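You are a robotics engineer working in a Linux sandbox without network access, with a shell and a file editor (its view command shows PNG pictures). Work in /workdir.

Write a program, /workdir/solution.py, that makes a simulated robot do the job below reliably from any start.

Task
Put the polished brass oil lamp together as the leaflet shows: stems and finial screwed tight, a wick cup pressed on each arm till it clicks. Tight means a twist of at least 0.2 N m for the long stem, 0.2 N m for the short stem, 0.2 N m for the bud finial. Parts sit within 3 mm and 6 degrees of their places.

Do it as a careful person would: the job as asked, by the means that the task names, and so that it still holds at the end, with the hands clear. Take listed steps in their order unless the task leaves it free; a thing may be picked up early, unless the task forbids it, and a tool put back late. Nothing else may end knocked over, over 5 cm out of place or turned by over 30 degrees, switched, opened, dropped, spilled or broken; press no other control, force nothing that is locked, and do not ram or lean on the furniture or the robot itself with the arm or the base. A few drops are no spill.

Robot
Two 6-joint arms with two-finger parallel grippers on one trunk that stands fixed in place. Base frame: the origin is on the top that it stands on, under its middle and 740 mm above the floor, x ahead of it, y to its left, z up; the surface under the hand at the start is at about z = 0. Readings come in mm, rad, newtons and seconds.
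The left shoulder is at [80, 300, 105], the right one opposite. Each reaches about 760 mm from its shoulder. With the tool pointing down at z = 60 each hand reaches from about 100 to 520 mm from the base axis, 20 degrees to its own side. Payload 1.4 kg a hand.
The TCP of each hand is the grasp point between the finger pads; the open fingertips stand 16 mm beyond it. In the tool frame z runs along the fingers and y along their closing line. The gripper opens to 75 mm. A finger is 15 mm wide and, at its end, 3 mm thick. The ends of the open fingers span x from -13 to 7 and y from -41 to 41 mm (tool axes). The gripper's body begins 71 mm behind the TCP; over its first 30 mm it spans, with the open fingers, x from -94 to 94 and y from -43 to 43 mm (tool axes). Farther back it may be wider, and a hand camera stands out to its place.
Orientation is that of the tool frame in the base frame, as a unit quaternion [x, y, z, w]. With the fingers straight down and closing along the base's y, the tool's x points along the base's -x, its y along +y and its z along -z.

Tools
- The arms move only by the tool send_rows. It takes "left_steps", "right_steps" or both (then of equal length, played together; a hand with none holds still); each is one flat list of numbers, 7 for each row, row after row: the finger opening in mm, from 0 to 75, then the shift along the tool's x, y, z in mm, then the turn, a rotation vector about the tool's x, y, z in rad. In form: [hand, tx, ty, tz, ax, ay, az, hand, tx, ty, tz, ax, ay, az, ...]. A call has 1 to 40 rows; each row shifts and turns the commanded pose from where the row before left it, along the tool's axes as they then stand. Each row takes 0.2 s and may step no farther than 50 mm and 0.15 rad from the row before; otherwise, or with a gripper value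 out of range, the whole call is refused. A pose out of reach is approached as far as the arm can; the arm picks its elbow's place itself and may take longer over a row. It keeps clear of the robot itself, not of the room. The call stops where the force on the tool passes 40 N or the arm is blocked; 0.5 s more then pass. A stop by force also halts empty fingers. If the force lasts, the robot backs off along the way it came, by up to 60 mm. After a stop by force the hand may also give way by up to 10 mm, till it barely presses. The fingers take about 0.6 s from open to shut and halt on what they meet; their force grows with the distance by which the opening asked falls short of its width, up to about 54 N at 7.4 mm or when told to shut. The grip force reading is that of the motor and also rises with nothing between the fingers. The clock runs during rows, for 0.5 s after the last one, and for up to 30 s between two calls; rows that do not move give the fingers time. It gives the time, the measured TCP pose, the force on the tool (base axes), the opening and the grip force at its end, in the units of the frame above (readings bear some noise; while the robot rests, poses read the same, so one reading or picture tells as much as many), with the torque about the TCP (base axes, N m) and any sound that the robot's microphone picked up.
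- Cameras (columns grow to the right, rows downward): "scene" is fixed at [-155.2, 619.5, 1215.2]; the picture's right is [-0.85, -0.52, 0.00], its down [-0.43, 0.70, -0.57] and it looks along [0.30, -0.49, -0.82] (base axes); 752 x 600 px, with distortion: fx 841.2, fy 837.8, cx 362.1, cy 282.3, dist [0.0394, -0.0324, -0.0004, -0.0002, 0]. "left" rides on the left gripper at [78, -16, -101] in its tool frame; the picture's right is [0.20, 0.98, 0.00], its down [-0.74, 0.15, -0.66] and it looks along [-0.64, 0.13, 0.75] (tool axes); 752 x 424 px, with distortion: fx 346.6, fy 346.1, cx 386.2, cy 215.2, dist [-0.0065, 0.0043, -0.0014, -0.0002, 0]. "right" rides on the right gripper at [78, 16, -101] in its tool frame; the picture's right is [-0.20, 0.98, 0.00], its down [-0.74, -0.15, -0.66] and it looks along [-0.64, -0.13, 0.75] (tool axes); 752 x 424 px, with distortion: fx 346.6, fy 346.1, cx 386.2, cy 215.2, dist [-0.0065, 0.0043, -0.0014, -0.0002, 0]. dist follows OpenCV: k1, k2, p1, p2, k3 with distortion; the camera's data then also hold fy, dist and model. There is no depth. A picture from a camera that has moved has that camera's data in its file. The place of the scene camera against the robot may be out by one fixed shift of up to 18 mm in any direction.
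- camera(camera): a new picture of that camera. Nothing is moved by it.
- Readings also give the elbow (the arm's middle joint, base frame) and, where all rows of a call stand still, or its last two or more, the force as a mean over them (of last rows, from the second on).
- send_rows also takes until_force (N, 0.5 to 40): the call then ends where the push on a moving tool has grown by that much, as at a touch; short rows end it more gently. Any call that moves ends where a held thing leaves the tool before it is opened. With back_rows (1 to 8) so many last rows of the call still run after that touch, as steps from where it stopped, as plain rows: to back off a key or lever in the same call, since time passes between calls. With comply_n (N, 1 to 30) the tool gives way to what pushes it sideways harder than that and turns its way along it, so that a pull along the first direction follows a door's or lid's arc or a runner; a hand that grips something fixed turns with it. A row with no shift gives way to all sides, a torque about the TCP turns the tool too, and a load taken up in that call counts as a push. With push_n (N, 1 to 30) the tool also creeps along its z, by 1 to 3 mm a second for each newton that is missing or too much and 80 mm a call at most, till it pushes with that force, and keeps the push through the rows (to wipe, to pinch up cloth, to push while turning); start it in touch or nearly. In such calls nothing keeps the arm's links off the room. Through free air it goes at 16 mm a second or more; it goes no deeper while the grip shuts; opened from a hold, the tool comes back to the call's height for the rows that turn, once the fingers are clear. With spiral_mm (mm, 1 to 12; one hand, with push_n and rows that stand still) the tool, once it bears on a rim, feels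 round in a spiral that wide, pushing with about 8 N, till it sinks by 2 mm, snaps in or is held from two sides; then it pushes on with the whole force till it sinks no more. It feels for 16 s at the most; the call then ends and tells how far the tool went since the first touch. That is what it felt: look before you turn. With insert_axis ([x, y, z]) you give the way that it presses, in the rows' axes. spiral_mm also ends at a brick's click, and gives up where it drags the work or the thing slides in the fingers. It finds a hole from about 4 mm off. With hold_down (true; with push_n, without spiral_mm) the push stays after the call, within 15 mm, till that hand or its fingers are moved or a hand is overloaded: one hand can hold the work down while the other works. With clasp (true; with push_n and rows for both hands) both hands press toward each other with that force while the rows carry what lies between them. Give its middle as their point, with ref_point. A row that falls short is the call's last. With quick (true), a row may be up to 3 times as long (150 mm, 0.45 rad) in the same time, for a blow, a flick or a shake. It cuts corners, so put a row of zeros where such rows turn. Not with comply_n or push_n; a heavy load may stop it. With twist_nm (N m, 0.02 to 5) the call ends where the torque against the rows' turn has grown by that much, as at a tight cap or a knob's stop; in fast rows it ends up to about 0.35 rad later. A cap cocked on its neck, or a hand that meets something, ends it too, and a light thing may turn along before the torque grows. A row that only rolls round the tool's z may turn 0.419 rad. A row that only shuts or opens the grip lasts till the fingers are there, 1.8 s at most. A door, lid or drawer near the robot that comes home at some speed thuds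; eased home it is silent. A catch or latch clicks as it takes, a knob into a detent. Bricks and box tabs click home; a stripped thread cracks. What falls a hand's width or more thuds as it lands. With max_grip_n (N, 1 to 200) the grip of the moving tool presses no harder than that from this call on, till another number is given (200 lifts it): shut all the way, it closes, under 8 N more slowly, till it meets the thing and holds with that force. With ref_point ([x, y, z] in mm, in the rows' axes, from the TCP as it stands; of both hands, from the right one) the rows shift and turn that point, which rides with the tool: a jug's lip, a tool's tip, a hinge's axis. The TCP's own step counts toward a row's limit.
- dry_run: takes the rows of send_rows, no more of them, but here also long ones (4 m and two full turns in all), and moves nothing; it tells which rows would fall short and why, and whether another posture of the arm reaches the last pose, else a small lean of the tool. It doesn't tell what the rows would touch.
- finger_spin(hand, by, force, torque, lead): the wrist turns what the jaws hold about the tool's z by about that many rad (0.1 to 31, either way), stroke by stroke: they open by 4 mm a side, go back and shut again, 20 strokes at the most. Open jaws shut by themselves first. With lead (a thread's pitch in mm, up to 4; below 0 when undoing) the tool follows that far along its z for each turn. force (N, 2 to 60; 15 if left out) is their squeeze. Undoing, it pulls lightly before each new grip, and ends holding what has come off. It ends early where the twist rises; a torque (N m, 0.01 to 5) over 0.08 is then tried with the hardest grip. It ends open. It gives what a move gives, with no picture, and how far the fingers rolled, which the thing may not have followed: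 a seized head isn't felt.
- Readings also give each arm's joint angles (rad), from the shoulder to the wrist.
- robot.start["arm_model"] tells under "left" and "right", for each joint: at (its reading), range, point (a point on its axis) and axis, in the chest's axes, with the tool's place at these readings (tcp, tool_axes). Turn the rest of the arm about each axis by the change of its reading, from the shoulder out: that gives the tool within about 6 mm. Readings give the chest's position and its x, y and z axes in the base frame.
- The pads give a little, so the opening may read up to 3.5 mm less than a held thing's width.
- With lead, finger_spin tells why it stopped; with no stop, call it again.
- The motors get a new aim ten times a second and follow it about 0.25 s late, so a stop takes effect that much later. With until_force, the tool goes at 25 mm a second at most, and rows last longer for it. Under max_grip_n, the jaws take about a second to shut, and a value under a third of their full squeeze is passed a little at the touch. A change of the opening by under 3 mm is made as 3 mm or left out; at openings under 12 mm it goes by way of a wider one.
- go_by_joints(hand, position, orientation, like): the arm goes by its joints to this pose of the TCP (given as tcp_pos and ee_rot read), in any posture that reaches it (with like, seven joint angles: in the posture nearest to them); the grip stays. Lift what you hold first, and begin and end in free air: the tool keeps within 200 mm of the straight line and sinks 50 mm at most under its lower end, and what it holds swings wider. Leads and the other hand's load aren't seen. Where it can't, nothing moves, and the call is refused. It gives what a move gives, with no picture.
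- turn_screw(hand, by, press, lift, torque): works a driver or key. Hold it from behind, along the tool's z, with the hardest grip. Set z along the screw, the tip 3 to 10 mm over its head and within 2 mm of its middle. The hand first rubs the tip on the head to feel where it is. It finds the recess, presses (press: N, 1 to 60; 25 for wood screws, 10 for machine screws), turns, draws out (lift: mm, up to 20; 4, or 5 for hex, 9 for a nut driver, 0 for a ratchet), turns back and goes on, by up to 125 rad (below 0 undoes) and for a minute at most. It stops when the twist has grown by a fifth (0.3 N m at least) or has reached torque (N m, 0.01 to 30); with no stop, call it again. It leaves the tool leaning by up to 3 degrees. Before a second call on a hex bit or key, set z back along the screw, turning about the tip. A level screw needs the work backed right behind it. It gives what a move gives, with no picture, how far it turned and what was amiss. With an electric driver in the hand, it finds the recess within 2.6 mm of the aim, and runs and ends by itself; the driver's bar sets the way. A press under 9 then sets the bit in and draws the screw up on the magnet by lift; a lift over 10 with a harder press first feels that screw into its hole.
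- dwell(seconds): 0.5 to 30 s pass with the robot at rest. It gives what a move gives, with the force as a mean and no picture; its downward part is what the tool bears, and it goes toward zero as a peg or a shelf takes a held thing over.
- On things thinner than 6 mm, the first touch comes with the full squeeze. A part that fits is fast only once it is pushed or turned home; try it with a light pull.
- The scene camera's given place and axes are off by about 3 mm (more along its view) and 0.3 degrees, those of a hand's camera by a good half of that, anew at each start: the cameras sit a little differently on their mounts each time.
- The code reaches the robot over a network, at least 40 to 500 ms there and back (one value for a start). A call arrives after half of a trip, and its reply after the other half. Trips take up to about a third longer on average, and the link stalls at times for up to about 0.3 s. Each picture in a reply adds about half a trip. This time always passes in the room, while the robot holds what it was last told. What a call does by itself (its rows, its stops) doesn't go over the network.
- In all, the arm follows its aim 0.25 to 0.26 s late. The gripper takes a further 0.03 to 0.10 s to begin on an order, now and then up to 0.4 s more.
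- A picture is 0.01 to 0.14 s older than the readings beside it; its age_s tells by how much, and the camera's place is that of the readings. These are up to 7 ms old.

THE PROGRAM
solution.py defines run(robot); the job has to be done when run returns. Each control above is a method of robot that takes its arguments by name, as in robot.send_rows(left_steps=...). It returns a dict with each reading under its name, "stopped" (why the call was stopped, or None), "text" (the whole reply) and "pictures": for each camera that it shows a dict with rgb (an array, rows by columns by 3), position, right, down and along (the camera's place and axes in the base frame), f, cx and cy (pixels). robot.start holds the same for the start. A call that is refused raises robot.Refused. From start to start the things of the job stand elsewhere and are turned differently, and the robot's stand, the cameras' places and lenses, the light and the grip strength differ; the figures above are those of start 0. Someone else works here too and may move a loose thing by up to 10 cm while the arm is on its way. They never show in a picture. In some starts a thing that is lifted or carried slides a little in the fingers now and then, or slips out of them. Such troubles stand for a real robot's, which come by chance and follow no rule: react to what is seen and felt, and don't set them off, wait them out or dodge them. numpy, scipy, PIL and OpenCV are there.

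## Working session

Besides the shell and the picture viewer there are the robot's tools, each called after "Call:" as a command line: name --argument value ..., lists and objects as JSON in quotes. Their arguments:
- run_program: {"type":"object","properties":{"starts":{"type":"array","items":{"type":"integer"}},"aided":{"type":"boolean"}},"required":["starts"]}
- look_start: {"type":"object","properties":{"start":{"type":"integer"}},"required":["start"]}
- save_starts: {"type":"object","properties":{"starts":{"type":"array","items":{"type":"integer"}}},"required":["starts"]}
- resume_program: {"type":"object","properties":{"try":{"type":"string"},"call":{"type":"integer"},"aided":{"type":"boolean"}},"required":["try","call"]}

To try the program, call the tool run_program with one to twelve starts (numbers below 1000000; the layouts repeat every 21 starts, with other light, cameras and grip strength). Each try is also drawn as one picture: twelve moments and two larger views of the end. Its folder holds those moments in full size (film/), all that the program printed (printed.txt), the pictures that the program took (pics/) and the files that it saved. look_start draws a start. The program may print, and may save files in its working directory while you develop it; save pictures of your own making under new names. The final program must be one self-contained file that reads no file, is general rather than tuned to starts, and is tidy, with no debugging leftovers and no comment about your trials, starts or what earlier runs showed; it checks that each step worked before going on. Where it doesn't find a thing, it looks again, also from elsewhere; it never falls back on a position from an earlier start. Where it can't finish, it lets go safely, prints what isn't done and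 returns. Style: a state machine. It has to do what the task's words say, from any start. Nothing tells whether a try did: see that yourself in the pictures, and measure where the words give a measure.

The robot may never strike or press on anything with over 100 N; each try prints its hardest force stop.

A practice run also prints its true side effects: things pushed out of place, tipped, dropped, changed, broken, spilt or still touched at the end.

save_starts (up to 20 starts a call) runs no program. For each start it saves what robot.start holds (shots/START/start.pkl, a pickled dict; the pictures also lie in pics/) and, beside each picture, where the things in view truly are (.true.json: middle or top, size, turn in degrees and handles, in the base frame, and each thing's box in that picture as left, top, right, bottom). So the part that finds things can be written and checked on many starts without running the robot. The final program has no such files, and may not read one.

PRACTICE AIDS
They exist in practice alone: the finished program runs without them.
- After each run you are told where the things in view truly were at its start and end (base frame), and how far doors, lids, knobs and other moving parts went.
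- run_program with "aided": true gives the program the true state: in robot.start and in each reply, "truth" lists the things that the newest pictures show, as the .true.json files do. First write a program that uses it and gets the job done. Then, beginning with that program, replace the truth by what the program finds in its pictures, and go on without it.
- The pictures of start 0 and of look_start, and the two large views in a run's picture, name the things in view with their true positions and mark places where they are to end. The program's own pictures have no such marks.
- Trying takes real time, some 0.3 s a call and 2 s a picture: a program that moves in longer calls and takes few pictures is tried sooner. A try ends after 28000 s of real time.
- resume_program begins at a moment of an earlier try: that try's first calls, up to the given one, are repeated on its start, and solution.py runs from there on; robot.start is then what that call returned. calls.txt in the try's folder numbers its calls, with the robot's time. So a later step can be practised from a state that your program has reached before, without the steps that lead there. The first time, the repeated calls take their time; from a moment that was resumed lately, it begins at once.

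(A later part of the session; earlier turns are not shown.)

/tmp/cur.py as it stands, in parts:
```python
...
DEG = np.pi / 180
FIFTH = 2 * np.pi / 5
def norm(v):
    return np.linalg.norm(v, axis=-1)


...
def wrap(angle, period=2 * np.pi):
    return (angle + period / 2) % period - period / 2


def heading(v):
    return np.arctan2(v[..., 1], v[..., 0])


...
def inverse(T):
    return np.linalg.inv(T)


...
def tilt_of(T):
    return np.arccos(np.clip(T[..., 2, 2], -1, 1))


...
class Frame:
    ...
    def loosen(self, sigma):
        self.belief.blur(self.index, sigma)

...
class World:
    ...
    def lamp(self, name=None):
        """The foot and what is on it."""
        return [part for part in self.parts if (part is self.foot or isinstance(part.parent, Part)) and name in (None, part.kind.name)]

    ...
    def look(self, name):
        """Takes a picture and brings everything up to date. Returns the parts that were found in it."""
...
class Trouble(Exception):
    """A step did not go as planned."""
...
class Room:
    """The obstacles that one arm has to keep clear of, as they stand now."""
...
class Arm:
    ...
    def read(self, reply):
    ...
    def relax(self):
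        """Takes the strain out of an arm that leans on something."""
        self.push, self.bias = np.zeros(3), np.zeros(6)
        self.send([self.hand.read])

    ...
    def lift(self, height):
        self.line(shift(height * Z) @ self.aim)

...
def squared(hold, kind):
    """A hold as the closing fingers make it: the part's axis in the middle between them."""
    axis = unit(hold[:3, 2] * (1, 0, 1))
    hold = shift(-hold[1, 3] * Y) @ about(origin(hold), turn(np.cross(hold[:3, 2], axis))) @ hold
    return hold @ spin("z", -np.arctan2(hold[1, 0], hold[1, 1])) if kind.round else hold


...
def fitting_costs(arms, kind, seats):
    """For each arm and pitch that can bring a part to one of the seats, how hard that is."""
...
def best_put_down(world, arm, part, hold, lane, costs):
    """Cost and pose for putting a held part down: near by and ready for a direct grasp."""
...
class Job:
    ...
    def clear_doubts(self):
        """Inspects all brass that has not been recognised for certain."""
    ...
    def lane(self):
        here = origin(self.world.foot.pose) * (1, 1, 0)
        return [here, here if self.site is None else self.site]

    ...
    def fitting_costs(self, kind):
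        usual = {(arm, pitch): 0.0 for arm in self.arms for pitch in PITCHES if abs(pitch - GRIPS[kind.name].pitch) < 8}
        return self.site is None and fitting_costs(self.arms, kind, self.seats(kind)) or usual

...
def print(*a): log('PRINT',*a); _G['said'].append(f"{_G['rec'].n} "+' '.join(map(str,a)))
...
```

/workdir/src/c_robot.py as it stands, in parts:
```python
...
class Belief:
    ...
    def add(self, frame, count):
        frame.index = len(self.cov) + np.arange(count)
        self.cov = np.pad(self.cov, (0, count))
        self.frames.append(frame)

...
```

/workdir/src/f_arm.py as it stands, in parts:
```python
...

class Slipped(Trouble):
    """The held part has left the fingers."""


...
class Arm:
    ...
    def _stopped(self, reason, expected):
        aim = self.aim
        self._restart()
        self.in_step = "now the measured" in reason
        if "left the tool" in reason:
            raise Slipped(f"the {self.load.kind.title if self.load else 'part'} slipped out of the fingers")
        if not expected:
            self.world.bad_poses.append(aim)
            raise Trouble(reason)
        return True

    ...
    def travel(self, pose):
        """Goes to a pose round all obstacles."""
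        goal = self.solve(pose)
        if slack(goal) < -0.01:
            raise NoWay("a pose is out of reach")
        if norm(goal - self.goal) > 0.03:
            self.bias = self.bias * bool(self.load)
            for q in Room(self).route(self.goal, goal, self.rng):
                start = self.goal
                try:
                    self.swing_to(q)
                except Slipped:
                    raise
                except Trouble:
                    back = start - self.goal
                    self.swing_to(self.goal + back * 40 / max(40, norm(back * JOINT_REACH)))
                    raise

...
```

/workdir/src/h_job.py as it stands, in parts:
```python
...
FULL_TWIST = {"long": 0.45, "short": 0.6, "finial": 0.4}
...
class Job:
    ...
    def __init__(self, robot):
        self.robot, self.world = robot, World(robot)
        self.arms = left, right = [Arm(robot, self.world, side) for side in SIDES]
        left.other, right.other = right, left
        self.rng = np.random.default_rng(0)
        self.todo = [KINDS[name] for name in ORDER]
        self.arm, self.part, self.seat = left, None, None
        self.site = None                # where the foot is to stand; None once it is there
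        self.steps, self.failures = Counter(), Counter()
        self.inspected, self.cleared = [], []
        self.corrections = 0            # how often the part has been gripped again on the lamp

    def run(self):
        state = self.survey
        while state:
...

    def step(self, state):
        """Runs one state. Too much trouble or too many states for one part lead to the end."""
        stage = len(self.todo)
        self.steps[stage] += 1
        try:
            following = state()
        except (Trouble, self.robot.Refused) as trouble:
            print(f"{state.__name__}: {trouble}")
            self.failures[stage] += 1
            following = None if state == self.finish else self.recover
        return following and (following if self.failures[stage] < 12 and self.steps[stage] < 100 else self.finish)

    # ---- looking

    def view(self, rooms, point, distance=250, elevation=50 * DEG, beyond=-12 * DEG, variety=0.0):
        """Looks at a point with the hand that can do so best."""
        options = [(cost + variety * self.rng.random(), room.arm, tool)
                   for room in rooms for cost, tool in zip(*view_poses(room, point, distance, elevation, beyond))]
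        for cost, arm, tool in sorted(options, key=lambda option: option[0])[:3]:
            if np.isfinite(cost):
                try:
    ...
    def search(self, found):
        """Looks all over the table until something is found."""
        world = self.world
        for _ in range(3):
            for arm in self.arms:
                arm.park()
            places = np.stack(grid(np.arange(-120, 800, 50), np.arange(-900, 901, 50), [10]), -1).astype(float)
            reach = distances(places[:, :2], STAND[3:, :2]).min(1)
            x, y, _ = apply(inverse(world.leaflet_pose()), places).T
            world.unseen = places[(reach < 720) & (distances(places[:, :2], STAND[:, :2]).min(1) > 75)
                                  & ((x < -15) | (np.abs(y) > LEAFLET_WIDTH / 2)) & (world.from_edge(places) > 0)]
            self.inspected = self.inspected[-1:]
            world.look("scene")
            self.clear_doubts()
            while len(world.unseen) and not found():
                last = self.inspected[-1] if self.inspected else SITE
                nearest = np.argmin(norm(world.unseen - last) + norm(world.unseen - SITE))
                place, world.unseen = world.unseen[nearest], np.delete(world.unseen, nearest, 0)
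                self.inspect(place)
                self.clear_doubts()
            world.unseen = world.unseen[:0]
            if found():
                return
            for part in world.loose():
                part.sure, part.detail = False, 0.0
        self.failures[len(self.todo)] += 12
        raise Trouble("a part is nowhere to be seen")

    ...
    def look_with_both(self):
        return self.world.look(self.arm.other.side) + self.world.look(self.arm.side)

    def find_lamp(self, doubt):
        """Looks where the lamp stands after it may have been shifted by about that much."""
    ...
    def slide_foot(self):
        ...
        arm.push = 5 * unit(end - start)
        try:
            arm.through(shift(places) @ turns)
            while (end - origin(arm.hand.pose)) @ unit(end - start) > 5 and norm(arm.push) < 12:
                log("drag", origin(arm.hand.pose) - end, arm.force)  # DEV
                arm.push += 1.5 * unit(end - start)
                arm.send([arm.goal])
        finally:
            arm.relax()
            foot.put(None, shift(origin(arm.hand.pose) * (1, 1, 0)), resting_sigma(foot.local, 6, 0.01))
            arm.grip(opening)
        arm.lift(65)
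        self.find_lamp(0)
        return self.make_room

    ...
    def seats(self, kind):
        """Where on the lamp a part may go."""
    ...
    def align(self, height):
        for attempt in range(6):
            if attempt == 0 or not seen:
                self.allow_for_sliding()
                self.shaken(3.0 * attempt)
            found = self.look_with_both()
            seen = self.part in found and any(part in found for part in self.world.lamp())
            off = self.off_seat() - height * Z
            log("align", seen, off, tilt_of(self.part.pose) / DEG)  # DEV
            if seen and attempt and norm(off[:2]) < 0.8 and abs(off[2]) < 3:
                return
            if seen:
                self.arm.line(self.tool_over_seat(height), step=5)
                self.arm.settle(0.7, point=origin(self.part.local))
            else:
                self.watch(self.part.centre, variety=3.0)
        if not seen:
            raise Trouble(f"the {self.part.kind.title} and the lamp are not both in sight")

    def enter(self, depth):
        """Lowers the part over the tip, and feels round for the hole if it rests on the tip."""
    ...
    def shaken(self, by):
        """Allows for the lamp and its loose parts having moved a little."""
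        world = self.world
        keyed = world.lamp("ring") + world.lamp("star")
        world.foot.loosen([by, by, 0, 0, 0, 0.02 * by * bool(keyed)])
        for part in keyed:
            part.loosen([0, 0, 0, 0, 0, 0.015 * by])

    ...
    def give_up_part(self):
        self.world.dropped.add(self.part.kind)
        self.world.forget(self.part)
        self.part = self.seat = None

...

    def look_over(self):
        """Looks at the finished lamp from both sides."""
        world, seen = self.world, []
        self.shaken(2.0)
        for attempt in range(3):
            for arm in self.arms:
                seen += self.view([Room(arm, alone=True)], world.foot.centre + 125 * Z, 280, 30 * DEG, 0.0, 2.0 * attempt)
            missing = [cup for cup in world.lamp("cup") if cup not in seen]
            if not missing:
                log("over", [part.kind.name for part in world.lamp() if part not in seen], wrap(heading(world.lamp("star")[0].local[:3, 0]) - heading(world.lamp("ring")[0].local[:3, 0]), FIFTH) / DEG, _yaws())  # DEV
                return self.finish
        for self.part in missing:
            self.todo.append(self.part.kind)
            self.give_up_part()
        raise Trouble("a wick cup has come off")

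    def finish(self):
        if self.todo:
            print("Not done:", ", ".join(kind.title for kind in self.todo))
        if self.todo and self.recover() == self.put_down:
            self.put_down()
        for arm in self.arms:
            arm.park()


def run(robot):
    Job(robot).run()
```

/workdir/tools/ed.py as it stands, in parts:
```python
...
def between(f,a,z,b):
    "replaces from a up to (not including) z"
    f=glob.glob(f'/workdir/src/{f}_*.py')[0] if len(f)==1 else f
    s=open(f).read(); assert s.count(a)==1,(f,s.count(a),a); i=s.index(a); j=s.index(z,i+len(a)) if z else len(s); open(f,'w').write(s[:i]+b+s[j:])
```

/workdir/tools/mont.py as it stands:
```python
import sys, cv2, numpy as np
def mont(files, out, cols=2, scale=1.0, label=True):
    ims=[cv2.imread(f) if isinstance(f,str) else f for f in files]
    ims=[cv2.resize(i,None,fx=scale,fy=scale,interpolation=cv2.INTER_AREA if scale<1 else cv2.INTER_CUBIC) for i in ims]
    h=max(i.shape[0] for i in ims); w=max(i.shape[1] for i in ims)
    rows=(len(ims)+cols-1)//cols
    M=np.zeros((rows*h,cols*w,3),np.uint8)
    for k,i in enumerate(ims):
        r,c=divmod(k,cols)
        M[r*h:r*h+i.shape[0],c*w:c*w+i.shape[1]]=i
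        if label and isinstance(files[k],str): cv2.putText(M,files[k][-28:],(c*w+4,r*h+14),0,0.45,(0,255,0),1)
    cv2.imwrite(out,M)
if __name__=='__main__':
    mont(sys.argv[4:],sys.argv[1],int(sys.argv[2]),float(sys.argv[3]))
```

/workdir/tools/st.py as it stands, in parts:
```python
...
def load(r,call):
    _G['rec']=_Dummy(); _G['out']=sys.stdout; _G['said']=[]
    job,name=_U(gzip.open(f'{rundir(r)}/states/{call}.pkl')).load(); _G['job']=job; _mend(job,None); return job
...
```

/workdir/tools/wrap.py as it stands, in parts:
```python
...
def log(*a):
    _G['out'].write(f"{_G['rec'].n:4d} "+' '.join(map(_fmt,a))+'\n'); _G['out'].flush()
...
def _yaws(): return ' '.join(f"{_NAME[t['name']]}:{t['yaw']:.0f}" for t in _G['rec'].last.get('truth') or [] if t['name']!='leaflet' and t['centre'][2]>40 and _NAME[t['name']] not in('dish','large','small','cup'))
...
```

```bash
cd /workdir && cat tools/wrap.py; sed -n 1,80p tools/st.py
```

```text
# ---- dev wrapper: OPTS resume=RUN:CALL (state pickle), stop=N (stop when len(todo)<=N), fails=N, calls=N
import pickle as _pk, time as _tm, gzip as _gz, io as _io, os as _os, traceback as _tb, builtins as _bi
cv2.setNumThreads(1)
np.set_printoptions(precision=1,suppress=True,linewidth=200)
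_NAME={'lamp foot':'foot','wide drip dish':'dish','large bead':'large','small bead':'small','five-armed ring':'ring','small star dish':'star','long stem':'long','short stem':'short','bud finial':'finial','wick cup':'cup'}
_G={}
def _fmt(a): return f'{a:.2f}' if isinstance(a,(float,np.floating)) else str(a)
def log(*a):
    _G['out'].write(f"{_G['rec'].n:4d} "+' '.join(map(_fmt,a))+'\n'); _G['out'].flush()
def print(*a): log('PRINT',*a); _G['said'].append(f"{_G['rec'].n} "+' '.join(map(str,a)))
class _Stop(BaseException): pass
class _Rec:
    def __init__(s,robot,n=0): s.r=robot; s.n=n; s.start=s.last=robot.start; s.Refused=robot.Refused; s.log=[('start',{},s.strip(robot.start))]
    def strip(s,d):
        d=dict(d); d['pictures']={c:{k:v for k,v in p.items() if k!='rgb'} for c,p in (d.get('pictures') or {}).items()}; d['n']=s.n; return d
    def __getattr__(s,n):
        f=getattr(s.r,n)
        def g(**kw):
            if len(s.log)>int(OPTS.get('calls',4000)): raise _Stop
            t=_tm.time()
            try: d=f(**kw)
            except s.Refused as e:
                s.log.append(('refused',kw,{'text':str(e),'n':s.n})); raise
            s.n+=1; e=s.strip(d); e['wall']=_tm.time()-t; s.log.append((n,kw,e)); s.last=d
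            if d.get('stopped') or d.get('heard'): log('   REPLY',d.get('stopped'),d.get('heard'))
            return d
        return g
class _P(_pk.Pickler):
    def persistent_id(s,o):
        if isinstance(o,type) and globals().get(o.__name__) is o and o.__module__==Job.__module__: return ('c',o.__name__)
        if isinstance(o,Kind): return ('k',o.name)
        if isinstance(o,_Rec): return ('r',)
        if isinstance(o,np.ndarray) and o.size>200000 and o.dtype!=bool: return ('n',)
class _U(_pk.Unpickler):
    def persistent_load(s,p): return globals()[p[1]] if p[0]=='c' else KINDS[p[1]] if p[0]=='k' else _G['rec'] if p[0]=='r' else None
def _truth(part,T):
    c=[t for t in T or [] if _NAME.get(t['name'])==part.kind.name]
    return min(c,key=lambda t:norm(part.centre-t['centre'])) if c else None
def _yaws(): return ' '.join(f"{_NAME[t['name']]}:{t['yaw']:.0f}" for t in _G['rec'].last.get('truth') or [] if t['name']!='leaflet' and t['centre'][2]>40 and _NAME[t['name']] not in('dish','large','small','cup'))
_look,_step,_meas=World.look,Job.step,World._measure
def _meas2(self,picture,part,**k):
    f=_meas(self,picture,part,**k); _G['fits'][part]=f; _G['pic']=picture; return f
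def _look2(self,name):
    _G['fits']={}; before=list(self.parts); t=_tm.process_time(); seen=_look(self,name); job=_G['job']; T=_G['rec'].last.get('truth'); s=''
    for p in (job.part,self.foot):
        if p in self.parts:
            f=_G['fits'].get(p); u=_truth(p,T)
            s+=f' | {p.kind.name} '+(f'{f.score:.2f}/{f.shown:.1f}' if f else '-')+(f" err {p.centre-u['centre']} tilt {tilt_of(p.pose)/DEG:.0f}/{u['tilt']}" if u else '')
    new=[f"{p.kind.name}{'' if p.sure else '?'}" for p in self.parts if p not in before]; old=[f"{p.kind.name}{'' if p.sure else '?'}" for p in before if p not in self.parts]
    log(f'   look {name[0]} n={len(seen)}'+(f" +{','.join(new)}" if new else '')+(f" -{','.join(old)}" if old else '')+(f' leads={len(self.leads)}' if self.leads else '')+s)
    if 'onlook' in _G: _G['onlook'](self,name)
    return seen
def _step2(self,state):
    if 'replay' not in _G:
        with _gz.open(f"states/{_G['rec'].n}.pkl",'wb',1) as f: _P(f).dump((self,state.__name__))
    log('STATE',state.__name__,self.part.kind.name if self.part else '',f"t={_G['rec'].last.get('t','')} cpu={_tm.process_time()-_G['cpu']:.0f}")
    if len(self.todo)<=int(OPTS.get('stop',-1)) or sum(self.failures.values())-_G['f0']>int(OPTS.get('fails',99)) or self.steps[len(self.todo)]>int(OPTS.get('steps',45)): raise _Stop
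    return _step(self,state)
World.look,Job.step,World._measure=_look2,_step2,_meas2
def _mend(job,rec):
    class R: start=job.arm.reply
    new=Job(R); old=not hasattr(job.world,'table_corners')
    for a,b in [(job,new),(job.world,new.world),*zip(job.arms,new.arms)]+[(p,Part(new.world.belief,p.kind,p.local,[1]*6)) for p in job.world.parts]:
        for k,v in vars(b).items(): vars(a).setdefault(k,v)
    if old: job.world.scene_table=False; job.world.table_corners=np.array([(-80,-450),(-80,450),(800,450),(800,-450.)])
def run(robot):
    res=OPTS.get('resume'); _os.makedirs('states',exist_ok=True)
    rec=_G['rec']=_Rec(robot,int(res.split(':')[1]) if res else 0); _G.setdefault('out',open('trace.txt','w')); _G['said']=[]; _G['cpu']=_tm.process_time(); w=_tm.time(); job=None
    try:
        if res: job,name=_U(_gz.open('/workdir/runs/%s/states/%s.pkl'%tuple(res.split(':')))).load()
        else: job,name=Job(rec),'survey'
        if res: _mend(job,rec)
        _G['job']=job; _G['f0']=sum(job.failures.values()); state=getattr(job,name)
        if 'exp' in OPTS: exec(open(f"/workdir/exp/{OPTS['exp']}.py").read(),globals()); state=experiment(job,rec)
        while state: state=job.step(state)
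    except _Stop: log('STOPPED')
    except Exception: print(_tb.format_exc()[-900:])
    finally:
        if 'replay' not in _G: _pk.dump(rec.log,open('log.pkl','wb'))
    log('END',[(t['name'],t['centre'],t['yaw'],t['tilt']) for t in rec.last.get('truth') or []])
    _bi.print('\n'.join(_G['said'])[-1200:]); _bi.print(f"left {len(job.todo)} calls {rec.n} cpu {_tm.process_time()-_G['cpu']:.0f} wall {_tm.time()-w:.0f}")
"load(run,call) -> job from a state pickle, with the current src; replay(run,from,to,hook) with that run's own code"
import os; os.environ['OMP_NUM_THREADS']=os.environ['OPENBLAS_NUM_THREADS']='1'
import sys,glob,gzip,pickle,time,io; sys.path[:0]=['/workdir','/workdir/tools']
from mont import mont
_code=''.join(open(f).read().rstrip()+'\n\n\n' for f in sorted(glob.glob('/workdir/src/*.py')))+'OPTS={}\n'+open('/workdir/tools/wrap.py').read()
open('/tmp/cur.py','w').write(_code); exec(compile(_code,'/tmp/cur.py','exec'))
print=_bi.print
def rundir(r):
    r=str(r); return r if r.startswith('/') else '/workdir/runs/'+r if '_' in r else sorted(glob.glob('/workdir/runs/%03d_start%s'%(int(r.split('.')[0]),r.split('.')[1] if '.' in r else '*')))[0]
class _Dummy:
    n=0; last={}
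    class Refused(Exception): pass
def states(r): return sorted(int(f.split('/')[-1][:-4]) for f in glob.glob(rundir(r)+'/states/*.pkl'))
def load(r,call):
    _G['rec']=_Dummy(); _G['out']=sys.stdout; _G['said']=[]
    job,name=_U(gzip.open(f'{rundir(r)}/states/{call}.pkl')).load(); _G['job']=job; _mend(job,None); return job
def draw(pic,parts,notes={}):
    im=pic.rgb[:,:,::-1].astype(np.uint8).copy()
    for b in parts:
        P,n=pic.outline(b.kind,b.pose)
        if not len(P): continue
        h=pic.hidden(P); U=pic.pixels(P); ins=pic.inside(U,0)
        for u,hh in zip(U[ins],h[ins]): im[int(round(u[1])),int(round(u[0]))]=(255,0,0) if hh else (255,255,0)
        if b in notes and ins.any(): cv2.putText(im,notes[b],tuple(int(v) for v in U[ins].max(0)),0,.4,(0,255,0))
    return im
class Player:
    "answers with the logged replies"
    class Refused(Exception): pass
    def __init__(s,r,n,end):
        s.dir=rundir(r); L=pickle.load(open(s.dir+'/log.pkl','rb')); s.n=n; s.end=end; s.first=L[0][2]['n']; s.start=s.last=[e for e in L if e[2]['n']==n and e[0]!='refused'][0][2]
        s.L=[e for e in L[1:] if e[2]['n']>n or e[0]=='refused' and e[2]['n']>=n]
        fs=sorted((f for f in glob.glob(s.dir+'/pics/*.png') if '/000_' not in f),key=lambda f:int(f.split('/')[-1].split('_')[0])); ns=[e[2]['n'] for e in L if e[0]=='camera']
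        s.files=dict(zip(ns,fs[len(fs)-len(ns):]))
    def __getattr__(s,name):
        def g(**kw):
            if not s.L or s.n>=s.end: raise _Stop
            n,k,d=s.L.pop(0)
            if n=='refused': raise s.Refused(d['text'])
            while name=='camera' and n!='camera':
                if 'left_tcp_pos' in d:
                    for a in _G['job'].arms: a.read(d)
                n,k,d=s.L.pop(0)
            if n=='camera' and name!='camera': s.L.insert(0,(n,k,d)); return s.moved
            s.n=d['n']; s.last=d
            if n=='camera':
                c=k['camera']; assert c==kw['camera'],(s.n,c); d=dict(d,pictures={c:dict(d['pictures'][c],rgb=cv2.imread(s.files[s.n])[:,:,::-1].copy())})
            else: s.moved=d
            return d
        return g
def replay(r,calls,start=None,quiet=True,hook=None):
    start=max(n for n in states(r) if n<min(calls)) if start is None else start
    _G.update(rec=Player(r,start,max(calls)),out=io.StringIO() if quiet else sys.stdout,said=[],replay=1,cpu=0,f0=0); ims=[]
    def onlook(W,name):
        if _G['rec'].n in calls:
            ims.append(draw(_G['pic'],W.parts,{p:f'{f.score:.2f}/{f.shown:.1f}' for p,f in _G['fits'].items() if f.score})); cv2.putText(ims[-1],f"{_G['rec'].n} {name}",(5,15),0,.5,(255,255,255))
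            if hook: hook(W,_G['pic'])
    _G['onlook']=onlook
    job,name=_U(gzip.open(f'{rundir(r)}/states/{start}.pkl')).load(); _G['job']=job; state=getattr(job,name); _G['rec'].moved=job.arm.reply
    try:
        while state: state=job.step(state)
    except _Stop: pass
    return job,ims
def calls(r,a,b,*names):
    "raw readings and truth of a range of calls"
    for n,k,d in pickle.load(open(rundir(r)+'/log.pkl','rb')):
        if a<=d['n']<=b and n=='send_rows':
            s='left' if 'left_steps' in k else 'right'; q=np.array(d[s+'_joint angles'])[[0,1,3,4,5,6]]-(0,0,0,0,np.pi/2,0); q[[0,4,5]]*=-SIDES[s]
            T=[t for t in d.get('truth',[]) if _NAME.get(t['name']) in names and (t['name']!='wick cup' or norm(np.array(t['centre'])-d[s+'_tcp_pos'])<70)]
            print(d['n'],s[0],len(k[s+'_steps'])//7,' '.join(f'{v:.2f}' for v in q),'F',*[round(v) for v in d[s+'_contact_force']],'w',d[s+'_gripper_width'],*[f"{_NAME[t['name']]} {t['centre'][0]:.0f},{t['centre'][1]:.0f},{t['foot_top_z'][0]:.0f} y{t['yaw']:.0f} t{t['tilt']}" for t in T])
if __name__=='__main__':
    job,ims=replay(sys.argv[1],[int(a) for a in sys.argv[2:] if a.isdigit()],quiet='v' not in sys.argv); mont(ims,'/workdir/my/m1.png',min(2,len(ims)))
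```

```bash
cd /workdir && cat /tmp/km1.txt; tools/py <<'E'
job=load('30.4',1286); part=job.part; arm=job.arm; W=job.world
print(np.round(part.local*100), tilt_of(part.pose)/DEG)
h=squared(part.local,part.kind)
print('pitch',np.arccos(-h[2,2])/DEG, 'tcp height', inverse(h)[2,3])
print(best_put_down(W,arm,part,part.local,job.lane(),job.fitting_costs(part.kind)))
E
```

```text
21 FAIL 1 ('cup', array([ 315., -225.,   11.]), 180) puts 17 cpu 97 
22 OK puts 3 cpu 21 
23 OK puts 4 cpu 18 
24 OK puts 4 cpu 27 
25 OK puts 5 cpu 20 
26 FAIL 1 ('cup', array([440., 275.,  11.]), 180) puts 16 cpu 51 
27 FAIL 2 ('cup', array([315., 225.,  11.]), 180) puts 18 cpu 66 
28 OK puts 3 cpu 20 
[[ -64.    0.  -77. 1509.]
 [   0.  100.    0.  -35.]
 [  77.    0.  -64. 1202.]
 [   0.    0.    0.  100.]] 1.1448277069823785
pitch 50.481003136078215 tcp height 19.295367223649126
(np.float64(3.995935324052173), array([[   0.5,    0. ,    0.8,  206. ],
       [   0. ,    1. ,    0. , -175. ],
       [  -0.8,    0. ,    0.5,    9.4],
       [   0. ,    0. ,    0. ,    1. ]]))
```

```bash
cd /workdir && tools/e <<'E'
sub('g','+ (rest is not kind.usual_rest)','+ (rest.tilt - kind.usual_rest.tilt) ** 2')
sub('h','''        for grasp in sorted(found, key=lambda grasp: grasp.cost)[:6]:
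            cost = grasp.cost''','''        for tried, grasp in enumerate(sorted(found, key=lambda grasp: grasp.cost)):
            if best < grasp.cost + 0.4 * tried:
                break
            cost = grasp.cost''')
E
for n in 21 26 27; do python tools/kmock.py $n $((n+1)) 3 3; done; cat /tmp/km1.txt
```

```text
21 OK puts 3 cpu 34 
26 OK puts 2 cpu 20 
27 OK puts 5 cpu 28 
21 FAIL 1 ('cup', array([ 315., -225.,   11.]), 180) puts 17 cpu 97 
22 OK puts 3 cpu 21 
23 OK puts 4 cpu 18 
24 OK puts 4 cpu 27 
25 OK puts 5 cpu 20 
26 FAIL 1 ('cup', array([440., 275.,  11.]), 180) puts 16 cpu 51 
27 FAIL 2 ('cup', array([315., 225.,  11.]), 180) puts 18 cpu 66 
28 OK puts 3 cpu 20 
29 OK puts 1 cpu 11 
30 OK puts 4 cpu 27 
31 OK puts 3 cpu 15 
32 FAIL 1 ('cup', array([ 340., -225.,   11.]), 180) puts 17 cpu 86 
33 OK puts 6 cpu 21 
34 FAIL 1 ('cup', array([249.,  -9.,  11.]), 180) puts 2 cpu 22 {'pick: the wick cup cannot be gripped where it lies': 5}
```

```bash
cd /workdir && grep -E " over | check (star|finial)" runs/030_start*/trace.txt runs/029*/trace.txt | cut -c6-200; sed -n 1,227p src/d_vision.py
```

```text
030_start1/trace.txt: 578 STATE check star t=998.9 cpu=59
030_start1/trace.txt: 580 check star [ 0.3  0.  -1.3] 1.68 False foot:42 ring:116 star:-170 long:131 short:135
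030_start1/trace.txt: 791 STATE check finial t= cpu=70
030_start1/trace.txt: 793 check finial [-0.2 -0.1 -0.5] 0.00 True foot:42 ring:115 star:-176 long:131 short:130 finial:-115
030_start1/trace.txt:1031 over ['large'] 1.10 foot:42 ring:116 star:-175 long:131 short:131 finial:-113
030_start10/trace.txt: 990 STATE check star t=1726.8 cpu=121
030_start10/trace.txt: 992 check star [-0.5  0.3 -1.6] 0.70 False foot:172 ring:43 star:43 long:111 short:-137
030_start10/trace.txt:1190 STATE check finial t= cpu=131
030_start10/trace.txt:1192 check finial [ 0.2 -0.2 -0.8] 0.00 True foot:172 ring:42 star:41 long:110 short:-139 finial:-133
030_start11/trace.txt: 558 STATE check star t=907.2 cpu=59
030_start11/trace.txt: 560 check star [-0.4  0.1 -1.1] 0.48 False foot:5 ring:44 star:-172 long:100 short:-134
030_start11/trace.txt: 782 STATE check finial t= cpu=70
030_start11/trace.txt: 784 check finial [ 0.  -0.1 -0.8] 0.00 True foot:5 ring:43 star:-173 long:99 short:-135 finial:-126
030_start11/trace.txt:1058 over ['large'] -0.89 foot:5 ring:43 star:-172 long:99 short:-134 finial:-124
030_start20/trace.txt: 514 STATE check star t=803.0 cpu=51
030_start20/trace.txt: 516 check star [ 0.5 -0.6 -0.4] -4.40 False foot:23 ring:-103 star:36 long:113 short:102
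030_start20/trace.txt: 534 STATE check star t=825.6 cpu=52
030_start20/trace.txt: 536 check star [ 0.3 -0.5 -0.4] 0.07 False foot:23 ring:-103 star:41 long:113 short:102
030_start4/trace.txt: 919 STATE check star t=1550.5 cpu=90
030_start4/trace.txt: 921 check star [-0.2  0.1 -0.1] -1.98 False foot:142 ring:-31 star:-176 long:80 short:121
030_start4/trace.txt:1131 STATE check finial t= cpu=100
030_start4/trace.txt:1133 check finial [ 0.1  0.  -0.1] 0.00 True foot:142 ring:-31 star:-178 long:80 short:119 finial:121
030_start6/trace.txt: 589 STATE check star t=1124.8 cpu=57
030_start6/trace.txt: 591 check star [-0.2  0.2 -1.2] 0.12 False foot:-40 ring:-101 star:-174 long:115 short:112
030_start6/trace.txt: 787 STATE check finial t= cpu=67
030_start6/trace.txt: 789 check finial [ 0.2 -0.1 -0.6] 0.00 True foot:-40 ring:-102 star:-176 long:115 short:110 finial:148
030_start9/trace.txt: 910 STATE check star t=1747.4 cpu=108
030_start9/trace.txt: 912 check star [-0.5  0.1 -0.6] -4.68 False foot:169 ring:104 star:100 long:98 short:96
030_start9/trace.txt: 933 STATE check star t=1778.8 cpu=109
030_start9/trace.txt: 935 check star [-0.3  0.1 -0.4] 1.68 False foot:169 ring:104 star:106 long:98 short:96
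030_start9/trace.txt:1156 STATE check finial t= cpu=120
030_start9/trace.txt:1158 check finial [-0.3  0.  -0.4] 0.00 True foot:169 ring:104 star:105 long:98 short:94 finial:-116
030_start9/trace.txt:1426 over ['large'] -0.64 foot:169 ring:105 star:107 long:98 short:96 finial:-115
029_start0/trace.txt: 968 over ['large'] -0.20 foot:-21 ring:-31 star:110 long:135 short:104 finial:-132
# ------------------------------------------------------------------------------------------------------ vision

class Fit(namedtuple("Fit", "score shown centre twist information pull")):
    """score: share of the visible outline that lies on an edge; shown: share of the outline that is visible;
    twist, information and pull describe the part's shift and turn against the camera, about the point centre."""

    @property
    def good(self):
        return self.score > 0.55 and self.shown > 0.12


NO_FIT = Fit(0.0, 0.0, None, None, None, None)


def sample(image, pixels):
    flat = np.ascontiguousarray(pixels, np.float32).reshape(len(pixels), -1, 2)
    values = cv2.remap(image, flat, None, cv2.INTER_LINEAR, borderMode=cv2.BORDER_REPLICATE)
    return values.reshape(pixels.shape[:-1] + image.shape[2:])


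def disc(radius):
    return cv2.getStructuringElement(cv2.MORPH_ELLIPSE, (2 * int(radius) + 1,) * 2)


def grown(mask, radius):
    return cv2.dilate(mask.astype(np.uint8), disc(radius)) > 0


def shrunk(mask, radius):
    return cv2.erode(mask.astype(np.uint8), disc(radius)) > 0


def filled(polygons, shape):
    mask = np.zeros(shape, np.uint8)
    for polygon in polygons:
        cv2.fillConvexPoly(mask, np.round(polygon * 16).astype(np.int32), 255, cv2.LINE_8, 4)
    return mask


def moved_by(T, fit):
    return shift(fit.twist[:3]) @ about(fit.centre, turn(fit.twist[3:])) @ T


class Picture:
    """An undistorted picture, with what is brass and what is table in it, and what of the robot is in the way."""

    def __init__(self, data, camera, hands):
        self.camera, self.hands = camera, hands
        self.focal, self.middle = np.array([data["f"], data.get("fy", data["f"])]), np.array([data["cx"], data["cy"]])
        self.shape = data["rgb"].shape[:2]
        lens = np.array([[self.focal[0], 0, self.middle[0]], [0, self.focal[1], self.middle[1]], [0, 0, 1]])
        maps = cv2.initUndistortRectifyMap(lens, np.array(data.get("dist", np.zeros(5)), float), None, lens,
                                           self.shape[::-1], cv2.CV_32FC1)
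        self.rgb = cv2.remap(data["rgb"].astype(np.float32), *maps, cv2.INTER_CUBIC,
                             borderMode=cv2.BORDER_REPLICATE).clip(0, 255)
        red, green, blue = cv2.split(cv2.GaussianBlur(self.rgb, (0, 0), 0.7))
        gold = (green - blue) / (green + blue + 6)
        self.brass = np.clip((gold - 0.17) / 0.22, 0, 1) * (red > 0.95 * green)
        gleam = (green > 190) & (cv2.morphologyEx(green, cv2.MORPH_TOPHAT, np.ones((13, 13))) > 20)
        self.brass[gleam & grown(self.brass > 0.8, 5)] = 1
        self.redness = (red - green) / (red + green + 6)
        self.table = (self.redness > 0.115) & (gold < 0.2)

    def pixels(self, points):
        return self._project(apply(inverse(self.camera.pose), points))

    def _project(self, local):
        return local[..., :2] / np.maximum(local[..., 2:], 1e-3) * self.focal + self.middle

    def inside(self, pixels, border=3):
        return ((pixels >= border) & (pixels < np.array(self.shape[::-1]) - 1 - border)).all(-1)

    def at_height(self, pixel, height):
        """The point that a pixel shows if it lies at this height."""
        eye = self.camera.pose
        ray = eye[:3, :3] @ np.r_[(pixel - self.middle) / self.focal, 1]
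        return origin(eye) + ray * (height - eye[2, 3]) / min(ray[2], -1e-3)

    def detail(self, point):
        """Pixels for a millimetre at a point."""
        return self.focal[0] / max(norm(point - origin(self.camera.pose)), 60)

    def hidden(self, points, slack=1.5):
        """Which points lie outside the picture or behind the robot."""
        eye = origin(self.camera.pose)
        rays = points - eye
        nearest = eye + rays * np.clip(-rays[:, :2] @ eye[:2] / (norm(rays[:, :2]) ** 2 + 1e-9), 0, 1)[:, None]
        hidden = ~self.inside(self.pixels(points)) | (norm(nearest[:, :2]) < STAND[2, 2]) & (nearest[:, 2] < STAND[2, 4])
        for hand in self.hands:
            own = hand.camera is self.camera
            to_tool = inverse(hand.pose)
            start, ends = apply(to_tool, eye), apply(to_tool, points)
            for planes in hand_solids(hand.opening):
                room = (slack if own else 2 * slack) - planes[:, :3] @ start - planes[:, 3]
                rate = (ends - start) @ planes[:, :3].T + 1e-9
                enter = np.where(rate < 0, room / rate, 0).max(1, initial=0)
                hidden |= enter < np.where(rate > 0, room / rate, 1).min(1, initial=1)
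            if not own:
                centres, radii = link_balls(forward(hand.joints)[1])
                balls = hand_balls(hand.side, hand.opening)
                balls = balls[balls[:, 2] < -100]
                centres = np.vstack([apply(hand.parent.pose, centres), apply(hand.pose, balls[:, :3])]) - eye
                along = np.clip(unit(rays) @ centres.T, 0, norm(rays)[:, None])
                gaps = norm(unit(rays)[:, None] * along[..., None] - centres)
                hidden |= (gaps < np.r_[radii, balls[:, 3]]).any(1)
        return hidden

    def hulls(self, kind, pose):
        """For each convex piece the corners of its outline: in the part's frame and as pixels."""
        to_camera = inverse(self.camera.pose) @ pose
        found = []
        for piece in kind.pieces:
            local = piece @ to_camera[:3, :3].T + to_camera[:3, 3]
            ahead = local[:, 2] > 12
            if ahead.sum() >= 4:
                pixels = self._project(local[ahead])
                corners = cv2.convexHull(pixels.astype(np.float32), returnPoints=False)[:, 0]
                found.append((piece[ahead][corners], pixels[corners]))
        return found

    def cover(self, parts):
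        return filled([pixels for part in parts for _, pixels in self.hulls(part.kind, part.pose)], self.shape)

    def outline(self, kind, pose):
        """Points of a part's outline in the world, and the outward direction of each in the picture."""
        hulls = self.hulls(kind, pose)
        step = np.clip(1.3 * self.detail(origin(pose)), 1.5, 4)
        points, normals = [np.zeros((0, 3))], [np.zeros((0, 2))]
        for corners, pixels in hulls:
            sides = np.roll(pixels, -1, 0) - pixels
            ends = np.cumsum(norm(sides))
            at = np.arange(step / 2, ends[-1], max(step, ends[-1] / 400))
            side = np.searchsorted(ends, at)
            back = ((ends[side] - at) / norm(sides[side]))[:, None]
            points.append(corners[side] * back + np.roll(corners, -1, 0)[side] * (1 - back))
            normals.append(unit(sides[side, ::-1] * (1, -1)))
        points, normals = apply(pose, np.vstack(points)), np.vstack(normals)
        if len(points):
            beside = self.pixels(points) + 2.2 * normals
            outer = (sample(filled([pixels for _, pixels in hulls], self.shape), beside) < 100) | ~self.inside(beside, 0)
            points, normals = points[outer], normals[outer]
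        return points, normals

    def edges(self, pixels, normals, reach):
        """How far along each normal the brass ends; nan where it doesn't within reach."""
        steps = np.arange(-np.ceil(reach) - 1.5, np.ceil(reach) + 1.6, 0.5)
        brass = sample(self.brass, pixels[:, None] + steps[:, None] * normals[:, None])
        drop = (brass[:, :-6] + brass[:, 2:-4] - brass[:, 4:-2] - brass[:, 6:]) / 2
        best = (drop * (1 - 0.3 * (steps[3:-3] / reach) ** 2)).argmax(1)
        offsets = steps[3:-3][best]
        for _ in range(2):
            across = (offsets[:, None] + np.linspace(-2, 2, 9))[..., None]
            colours = np.sqrt(sample(self.rgb, pixels[:, None] + across * normals[:, None]) + 4)
            change = colours[:, 0] - colours[:, -1]
            share = np.einsum("nkc,nc->nk", colours - colours[:, -1:], change) / (norm(change)[:, None] ** 2 + 1e-3)
            offsets = offsets + np.clip(0.65 * (share.clip(0, 1).sum(1) - 4.5), -0.7, 0.7)
        return np.where(drop[np.arange(len(best)), best] > 0.25, offsets, np.nan)

    def _slopes(self, points, centre):
        """How the pixels of points follow a shift and a turn about centre."""
        eye = self.camera.pose
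        local = apply(inverse(eye), points)
        rows = eye[:3, :2].T - local[:, :2, None] / local[:, 2:, None] * eye[:3, 2]
        rows = rows * self.focal[:, None] / local[:, 2:, None]
        return np.concatenate([rows, np.cross((points - centre)[:, None], rows)], -1)

    def _best_shift(self, pixels, normals, spread, tolerance):
        """The shift of a whole outline, likely under the covariance spread, that puts it best on the edges."""
        span = [np.arange(-np.ceil(s), np.ceil(s) + 1) * tolerance for s in 3.5 * np.sqrt(np.diag(spread)) / tolerance]
        shifts = np.stack(grid(*span), -1)
        some = slice(None, None, 1 + len(pixels) // 100)
        at, across = pixels[some] + shifts[:, None], tolerance * normals[some]
        contrast = (sample(self.brass, at - across) - sample(self.brass, at + across)).mean(1)
        return shifts[np.argmax(contrast - 0.01 * (shifts @ np.linalg.inv(spread) * shifts).sum(1))]

    def fit(self, kind, pose, cov, others=None):
        """Fits a part's outline, given the covariance of its pose against the camera and what others cover."""
        centre = apply(pose, kind.height / 2 * Z)
        detail = self.detail(centre)
        points, normals = self.outline(kind, pose)
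        if len(points) < 12:
            return NO_FIT
        shown = ~self.hidden(points)
        if others is not None:
            shown &= sample(others, self.pixels(points) + 2.5 * normals) == 0
        if shown.sum() < 12:
            return NO_FIT
        points, normals = points[shown], normals[shown]

        slopes = self._slopes(points, centre)
        common = slopes.mean(0)
        spread = common @ cov @ common.T + np.eye(2)
        bending = np.einsum("ni,nij->nj", normals, slopes - common)
        reach = np.clip(2.5 * np.sqrt((bending @ cov * bending).sum(1).mean()), 2.5, 25)
        tolerance = max(1.5, reach / 3, np.sqrt(spread.max()) / 10)
        twist = cov @ common.T @ np.linalg.solve(spread, self._best_shift(self.pixels(points), normals, spread, tolerance))

        noise = np.hypot(0.4, 0.15 * detail)
        for reach in np.r_[np.geomspace(reach + tolerance, 2.5, 4), 2.5]:
            now = apply(shift(twist[:3]) @ about(centre, turn(twist[3:])), points)
            visible = ~self.hidden(now)
            offsets = self.edges(self.pixels(now), normals, reach)
            found = np.isfinite(offsets) & visible
            rows = np.einsum("ni,nij->nj", normals[found], self._slopes(now[found], centre + twist[:3]))
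            wanted = offsets[found] + rows @ twist
            for width in (reach, reach / 2, max(2 * noise, reach / 4)):
                weights = 0.2 / max(noise, width / 3) ** 2 / (1 + ((wanted - rows @ twist) / width) ** 2) ** 2
                information, pull = rows.T * weights @ rows, rows.T * weights @ wanted
                twist = cov @ np.linalg.solve(np.eye(6) + information @ cov, pull)
        if visible.sum() < 12:
            return NO_FIT
        score = (np.abs(wanted - rows @ twist) < 3 * noise).sum() / visible.sum()

        sight = centre - origin(self.camera.pose)
        floor = np.diag([(0.1 + 0.2 / detail) ** 2] * 3 + [0.004 ** 2] * 3)
        floor[:3, :3] += np.outer(sight, sight) * ((0.15 + 0.4 / detail) / (2 * kind.radius)) ** 2
        damping = np.linalg.inv(np.eye(6) + information @ floor)
        return Fit(score, shown.mean() * visible.mean(), centre, twist, damping @ information, damping @ pull)

    def marks(self, kind, pose):
        """From -1 to 1: whether the end of a part that faces the camera shows its dark hole or its pale wick."""
        facing = unit(origin(self.camera.pose) - origin(pose)) @ pose[:3, 2]
        wick = kind.name == "cup" and facing > 0
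        points = apply(pose, circle(2, 17 if wick else kind.height * (facing > 0), 6))
        if abs(facing) < 0.35 or facing > 0 and (kind.screwed or kind.name == "foot") or self.hidden(points).any():
            return 0.4 * (kind.screwed or kind.name == "foot")
        around = sample(self.rgb, self.pixels(points.mean(0) + circle(8.5, 0, 8) @ pose[:3, :3].T))
```

```bash
cd /workdir && tools/e <<'E'
sub('f','''class Slipped(Trouble):''','''class Blocked(Trouble):
    """A motion was cut short."""


class Slipped(Trouble):''')
sub('f','raise Trouble(reason)','raise Blocked(reason)')
sub('f','''                except Slipped:
                    raise
                except Trouble:
''','''                except Blocked:
''')
sub('h','''        self.corrections = 0            # how often the part has been gripped again on the lamp
''','''        self.corrections = 0            # how often the part has been gripped again on the lamp
        self.twists = dict(FULL_TWIST)
        self.bumped = False             # whether the last trouble may have shifted the lamp
''')
between('h','    def step(self, state):','    # ---- looking','''    @property
    def stage(self):
        return len(self.todo), self.site is None

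    def step(self, state):
        """Runs one state. Too much trouble or too many states for one part lead to the end."""
        stage = self.stage
        self.steps[stage] += 1
        try:
            following = state()
        except (Trouble, self.robot.Refused) as trouble:
            print(f"{state.__name__}: {trouble}")
            self.failures[stage] += 1
            self.bumped = isinstance(trouble, Blocked)
            following = None if state == self.finish else self.recover
        return following and (following if self.failures[stage] < 12 and self.steps[stage] < 100 else self.finish)

''')
import re
s=open('/workdir/src/h_job.py').read().replace('self.failures[len(self.todo)]','self.failures[self.stage]'); open('/workdir/src/h_job.py','w').write(s)
sub('h','''        if not seen:
            raise Trouble(f"the {self.part.kind.title} and the lamp are not both in sight")''','''        if not seen:
            self.arm.lift(25)
            self.find_lamp(30)
            raise Trouble(f"the {self.part.kind.title} and the lamp are not both in sight")''')
sub('h','''        arm.relax()
        if arm.load and (not over_seat''','''        arm.relax()
        if self.bumped and world.foot:
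            self.shaken(12.0)
            world.look("scene")
            self.look_with_both()
        if arm.load and (not over_seat''')
between('h','    def look_over(self):','    def finish(self):','''    def look_over(self):
        """Looks at the finished lamp from both sides. A star that has turned back shows that its stem has loosened."""
        world, seen = self.world, []
        (ring,), (star,), (finial,) = map(world.lamp, ("ring", "star", "finial"))
        self.shaken(2.0)
        star.loosen([0, 0, 0, 0, 0, 0.12])
        for attempt in range(3):
            for arm in self.arms:
                seen += self.view([Room(arm, alone=True)], world.foot.centre + 135 * Z, 270, 36 * DEG, 0.0, 2.0 * attempt)
            missing = [cup for cup in world.lamp("cup") if cup not in seen]
            if not missing:
                break
        for self.part in missing:
            self.todo.append(self.part.kind)
            self.give_up_part()
        if missing:
            raise Trouble("a wick cup has come off")
        twist = wrap(heading((inverse(ring.local) @ star.local)[:3, 0]), FIFTH)
        log("over", [part.kind.name for part in world.lamp() if part not in seen], twist / DEG, _yaws())  # DEV
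        if twist > 5 * DEG and self.twists["finial"] < self.twists["short"]:
            self.twists["finial"] = self.twists["short"]
            self.part, self.seat = finial, self.seats(finial.kind)[0]
            finial.fast = False
            self.todo.append(finial.kind)
            return self.screw
        if abs(twist) > 6 * DEG:
            print("Not done: the points of the star dish are out of line with the arms")
        return self.finish

''')
E
sed -i 's/self.steps\[len(self.todo)\]/self.steps[self.stage]/' tools/wrap.py; cat /tmp/km1.txt | tail -n +14; python tools/kmock.py 0 1 1 1
```

```text
34 FAIL 1 ('cup', array([249.,  -9.,  11.]), 180) puts 2 cpu 22 {'pick: the wick cup cannot be gripped where it lies': 5}
35 OK puts 3 cpu 25 
36 OK puts 1 cpu 17 
37 FAIL 1 ('cup', array([ 365., -275.,   11.]), 180) puts 19 cpu 81 
38 OK puts 4 cpu 27 
39 OK puts 3 cpu 19 
40 OK puts 5 cpu 30 
41 OK puts 5 cpu 22 
42 OK puts 2 cpu 17 
43 FAIL 1 ('cup', array([415., 300.,  11.]), 180) puts 16 cpu 61 
44 OK puts 7 cpu 22 
45 OK puts 3 cpu 20 
46 OK puts 4 cpu 15 
47 OK puts 4 cpu 20 
0 OK puts 0 cpu 8 
```

```bash
cd /workdir && tools/e <<'E'
sub('h','''        start, end = self.lane()
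        there = norm(end - start) < 12
''','''        self.world.look("scene")
        self.clear_doubts()
        start, end = self.lane()
        there = norm(end - start) < 12
''')
sub('h','''        self.world.dropped.add(self.part.kind)
''','''        self.world.dropped.add(self.part.kind)
        self.world.leads.append(self.part.centre * (1, 1, 0) + 10 * Z)
''')
E
pkill -f kmock; python tools/kmock.py 34 35 3 3; cat src/c_robot.py | sed -n 1,140p
```

```text
34 FAIL 6 ('finial', array([487., -21.,  13.]), 94) puts 3 cpu 23 {'pick: the bud finial cannot be gripped where it lies': 5}
# ------------------------------------------------------------------------------------------- the robot's build

SIDES = {"left": 1, "right": -1}
SHOULDER = np.array([20.0, 105.0])                      # out from and up along the first joint's axis
UPPER_ARM, FOREARM, FOREARM_KINK, WRIST = 264.0, np.hypot(60, 245), np.arctan2(60, 245), 74.0
WRIST_TO_TCP = np.array([44.0, 0.0, 166.35])
JOINT_MIN = np.array([-2.0, -1.536, 0.45, -1.536, -1.45, -2.059])
JOINT_MAX = np.array([2.0, 2.059, 3.0, 1.536, 1.45, 2.059])
JOINT_REACH = np.array([420.0, 420, 320, 220, 170, 100])  # about how far the hand goes for a rad of each joint
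STIFFNESS = np.array([80.0, 80, 80, 9.5, 10, 10])       # N m per rad
CAMERA_MOUNTS = {"left": shift([77.8, -16.3, -99.8]) @ turn([-0.5996, -0.4879, 1.3038]),
                 "right": shift([77.35, 16.3, -101.3]) @ turn([-0.5149, -0.6324, 1.6899])}
# Upright cylinders (x, y, radius, bottom, top): the post in the middle and the two pedestals.
STAND = np.array([(0, 0, 50, 0, 50), (0, 0, 44, 50, 110), (0, 0, 28, 110, 1000),
                  (60, 300, 58, 0, 150), (60, -300, 58, 0, 150)], float)
# Corners of a finger in the tool frame: x, z and the thickness there.
FINGER = np.array([(6, 16, 3), (-8, 16, 3), (7, -5, 11), (-20, -5, 8), (8, -47, 28), (-41, -35, 12),
                   (8, -71, 28), (-92, -71, 12)], float)


def forward(q):
    """Tool poses in the frame of the arm's base, and the places of shoulder, elbow, fourth joint and wrist."""
    q = np.asarray(q, float)
    slopes = np.cumsum(q[..., 1:4], -1) - (0, FOREARM_KINK, 0)
    links = np.stack([np.sin(slopes), np.cos(slopes)], -1) * np.array([UPPER_ARM, FOREARM, WRIST])[:, None]
    flat = SHOULDER + np.cumsum(np.concatenate([0 * links[..., :1, :], links], -2), -2)
    joints = flat[..., :1] * towards(q[..., :1]) + flat[..., 1:] * Z
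    T = spin("z", q[..., 0]) @ spin("y", slopes[..., 2]) @ spin("x", q[..., 4]) @ spin("z", q[..., 5])
    return shift(joints[..., 3, :]) @ T @ shift(WRIST_TO_TCP), joints


def backward(T):
    """Joint angles for tool poses in the frame of the arm's base; beyond its reach the elbow is stretched."""
    wrist = apply(T, -WRIST_TO_TCP)
    swing = heading(wrist)
    M = spin("z", -swing) @ T
    slope = np.arctan2(M[..., 0, 2], M[..., 2, 2]) % (2 * np.pi)
    out = norm(wrist[..., :2]) - SHOULDER[0] - WRIST * np.sin(slope)
    up = wrist[..., 2] - SHOULDER[1] - WRIST * np.cos(slope)
    bend = np.arccos(np.clip((out ** 2 + up ** 2 - UPPER_ARM ** 2 - FOREARM ** 2) / (2 * UPPER_ARM * FOREARM), -1, 1))
    shoulder = np.arctan2(out, up) - np.arctan2(FOREARM * np.sin(bend), UPPER_ARM + FOREARM * np.cos(bend))
    elbow = bend + FOREARM_KINK
    return np.stack([swing, shoulder, elbow, slope - shoulder - elbow, -np.arcsin(np.clip(M[..., 1, 2], -1, 1)),
                     np.arctan2(M[..., 1, 0], M[..., 1, 1])], -1)


def joint_axes(q):
    """A point on each joint's axis and its direction."""
    T, joints = forward(q)
    across, fifth = towards(q[0] + np.pi / 2), (T @ spin("z", -q[5]))[:3, 0]
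    return np.vstack([0 * Z, joints, joints[3]]), np.array([Z, across, across, across, fifth, T[:3, 2]])


def joint_torques(q, point, force):
    """Torques in N m that a force at a point of the hand puts on the joints."""
    pivots, axes = joint_axes(q)
    return np.cross(axes, point - pivots) @ force / 1000


def own_weight(q):
    """Rough torques of the arm's own weight."""
    T, joints = forward(q)
    masses = [(2, 1.2, joints[:2].mean(0)), (3, 1.0, joints[1:3].mean(0)), (4, 0.85, joints[2:].mean(0)),
              (6, 0.8, apply(T, [-35, 0, -95]))]
    return sum(joint_torques(q, point, -9.81 * mass * Z) * (np.arange(6) < count) for count, mass, point in masses)


@lru_cache(8)
def hand_solids(opening):
    """Fingers and palm as convex bodies, each given by its planes in the tool frame."""
    x, z, thick = FINGER.T
    finger = np.vstack([np.c_[x, 0 * x, z], np.c_[x, thick, z]]) + opening / 2 * Y
    palm = np.array(list(itertools.product((-94, 7), (-62, 62), (-160, -67))), float)
    return [ConvexHull(points).equations for points in (finger, finger * (1, -1, 1), palm)]


@lru_cache(16)
def hand_balls(side, opening):
    """Balls (x, y, z, radius) that fill the hand, in the tool frame."""
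    finger = np.array([(3, 2, 13, 3), (-5, 2, 13, 3), (2, 3.5, 4, 5), (-9, 3, 4, 5), (0, 6, -7, 7), (-18, 4, -8, 7),
                       (-2, 9, -21, 10), (-29, 5, -22, 9), (-5, 13, -38, 14), (-43, 7, -39, 11), (-6, 14, -58, 16),
                       (-32, 12, -58, 15), (-58, 8, -55, 11), (-82, 7, -66, 13)], float) + (0, opening / 2, 0, 0)
    palm = [(x, y, -86, 21) for x in (-6, -44, -80) for y in (-42, -14, 14, 42)]
    motors = [(-44, 0, z, 36) for z in (-110, -140, -170)]
    y = -16 * SIDES[side]
    camera = [(85, y, -110, 22), (55, 0.7 * y, -116, 13), (30, 0.5 * y, -116, 13), (5, 0.3 * y, -116, 14)]
    return np.vstack([np.c_[finger, finger * (1, -1, 1, 1)].reshape(-1, 4), palm, motors, camera])


LINK_BALLS, UPPER_ARM_BALLS, FINGERTIP_BALLS = 15, 5, 12


def link_balls(joints):
    """Centres and radii of balls along the upper arm, the forearm, the wrist and the motor that stands out from it."""
    at = np.r_[np.linspace(0.2, 2, LINK_BALLS - 3), 2.5, 2.7, 3]
    centres = np.maximum(0, 1 - np.abs(at[:, None] - np.arange(4))) @ joints
    outward = unit(np.cross(joints[..., 3:, :] - joints[..., 2:3, :], np.cross(Z, joints[..., :1, :])))
    centres[..., -2:, :] += outward * [[30], [70]]
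    return centres, np.interp(at, [0, 0.8, 1.2, 1.6, 2.5, 3], [42, 42, 58, 45, 40, 42])


# ------------------------------------------------------------------------------------------------------ filter

class Belief:
    """Kalman filter over the errors of a tree of frames."""

    def __init__(self):
        self.frames = []
        self.cov = np.zeros((0, 0))

    def add(self, frame, count):
        frame.index = len(self.cov) + np.arange(count)
        self.cov = np.pad(self.cov, (0, count))
        self.frames.append(frame)

    def remove(self, frame):
        self.cov = np.delete(np.delete(self.cov, frame.index, 0), frame.index, 1)
        self.frames.remove(frame)
        for other in self.frames:
            other.index = other.index - len(frame.index) * (other.index > frame.index[0])

    def blur(self, index, sigma, keep=1.0):
        """Scales some of the errors by keep and adds new, independent ones."""
        self.cov[index] *= np.reshape(keep, (-1, 1))
        self.cov[:, index] *= keep
        self.cov[index, index] += np.square(sigma)

    def update(self, jacobian, information, pull):
        """Takes in a measurement of jacobian @ errors, given in information form."""
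        cross = self.cov @ jacobian.T
        gain = cross @ np.linalg.inv(np.eye(len(pull)) + information @ jacobian @ cross)
        self.cov -= gain @ information @ cross.T
        self.cov = (self.cov + self.cov.T) / 2
        errors = gain @ pull
        for frame in self.frames:
            frame.correct(errors[frame.index])


class Frame:
    """A pose in a parent frame. Its errors are a shift and a turn along the parent's axes."""
```

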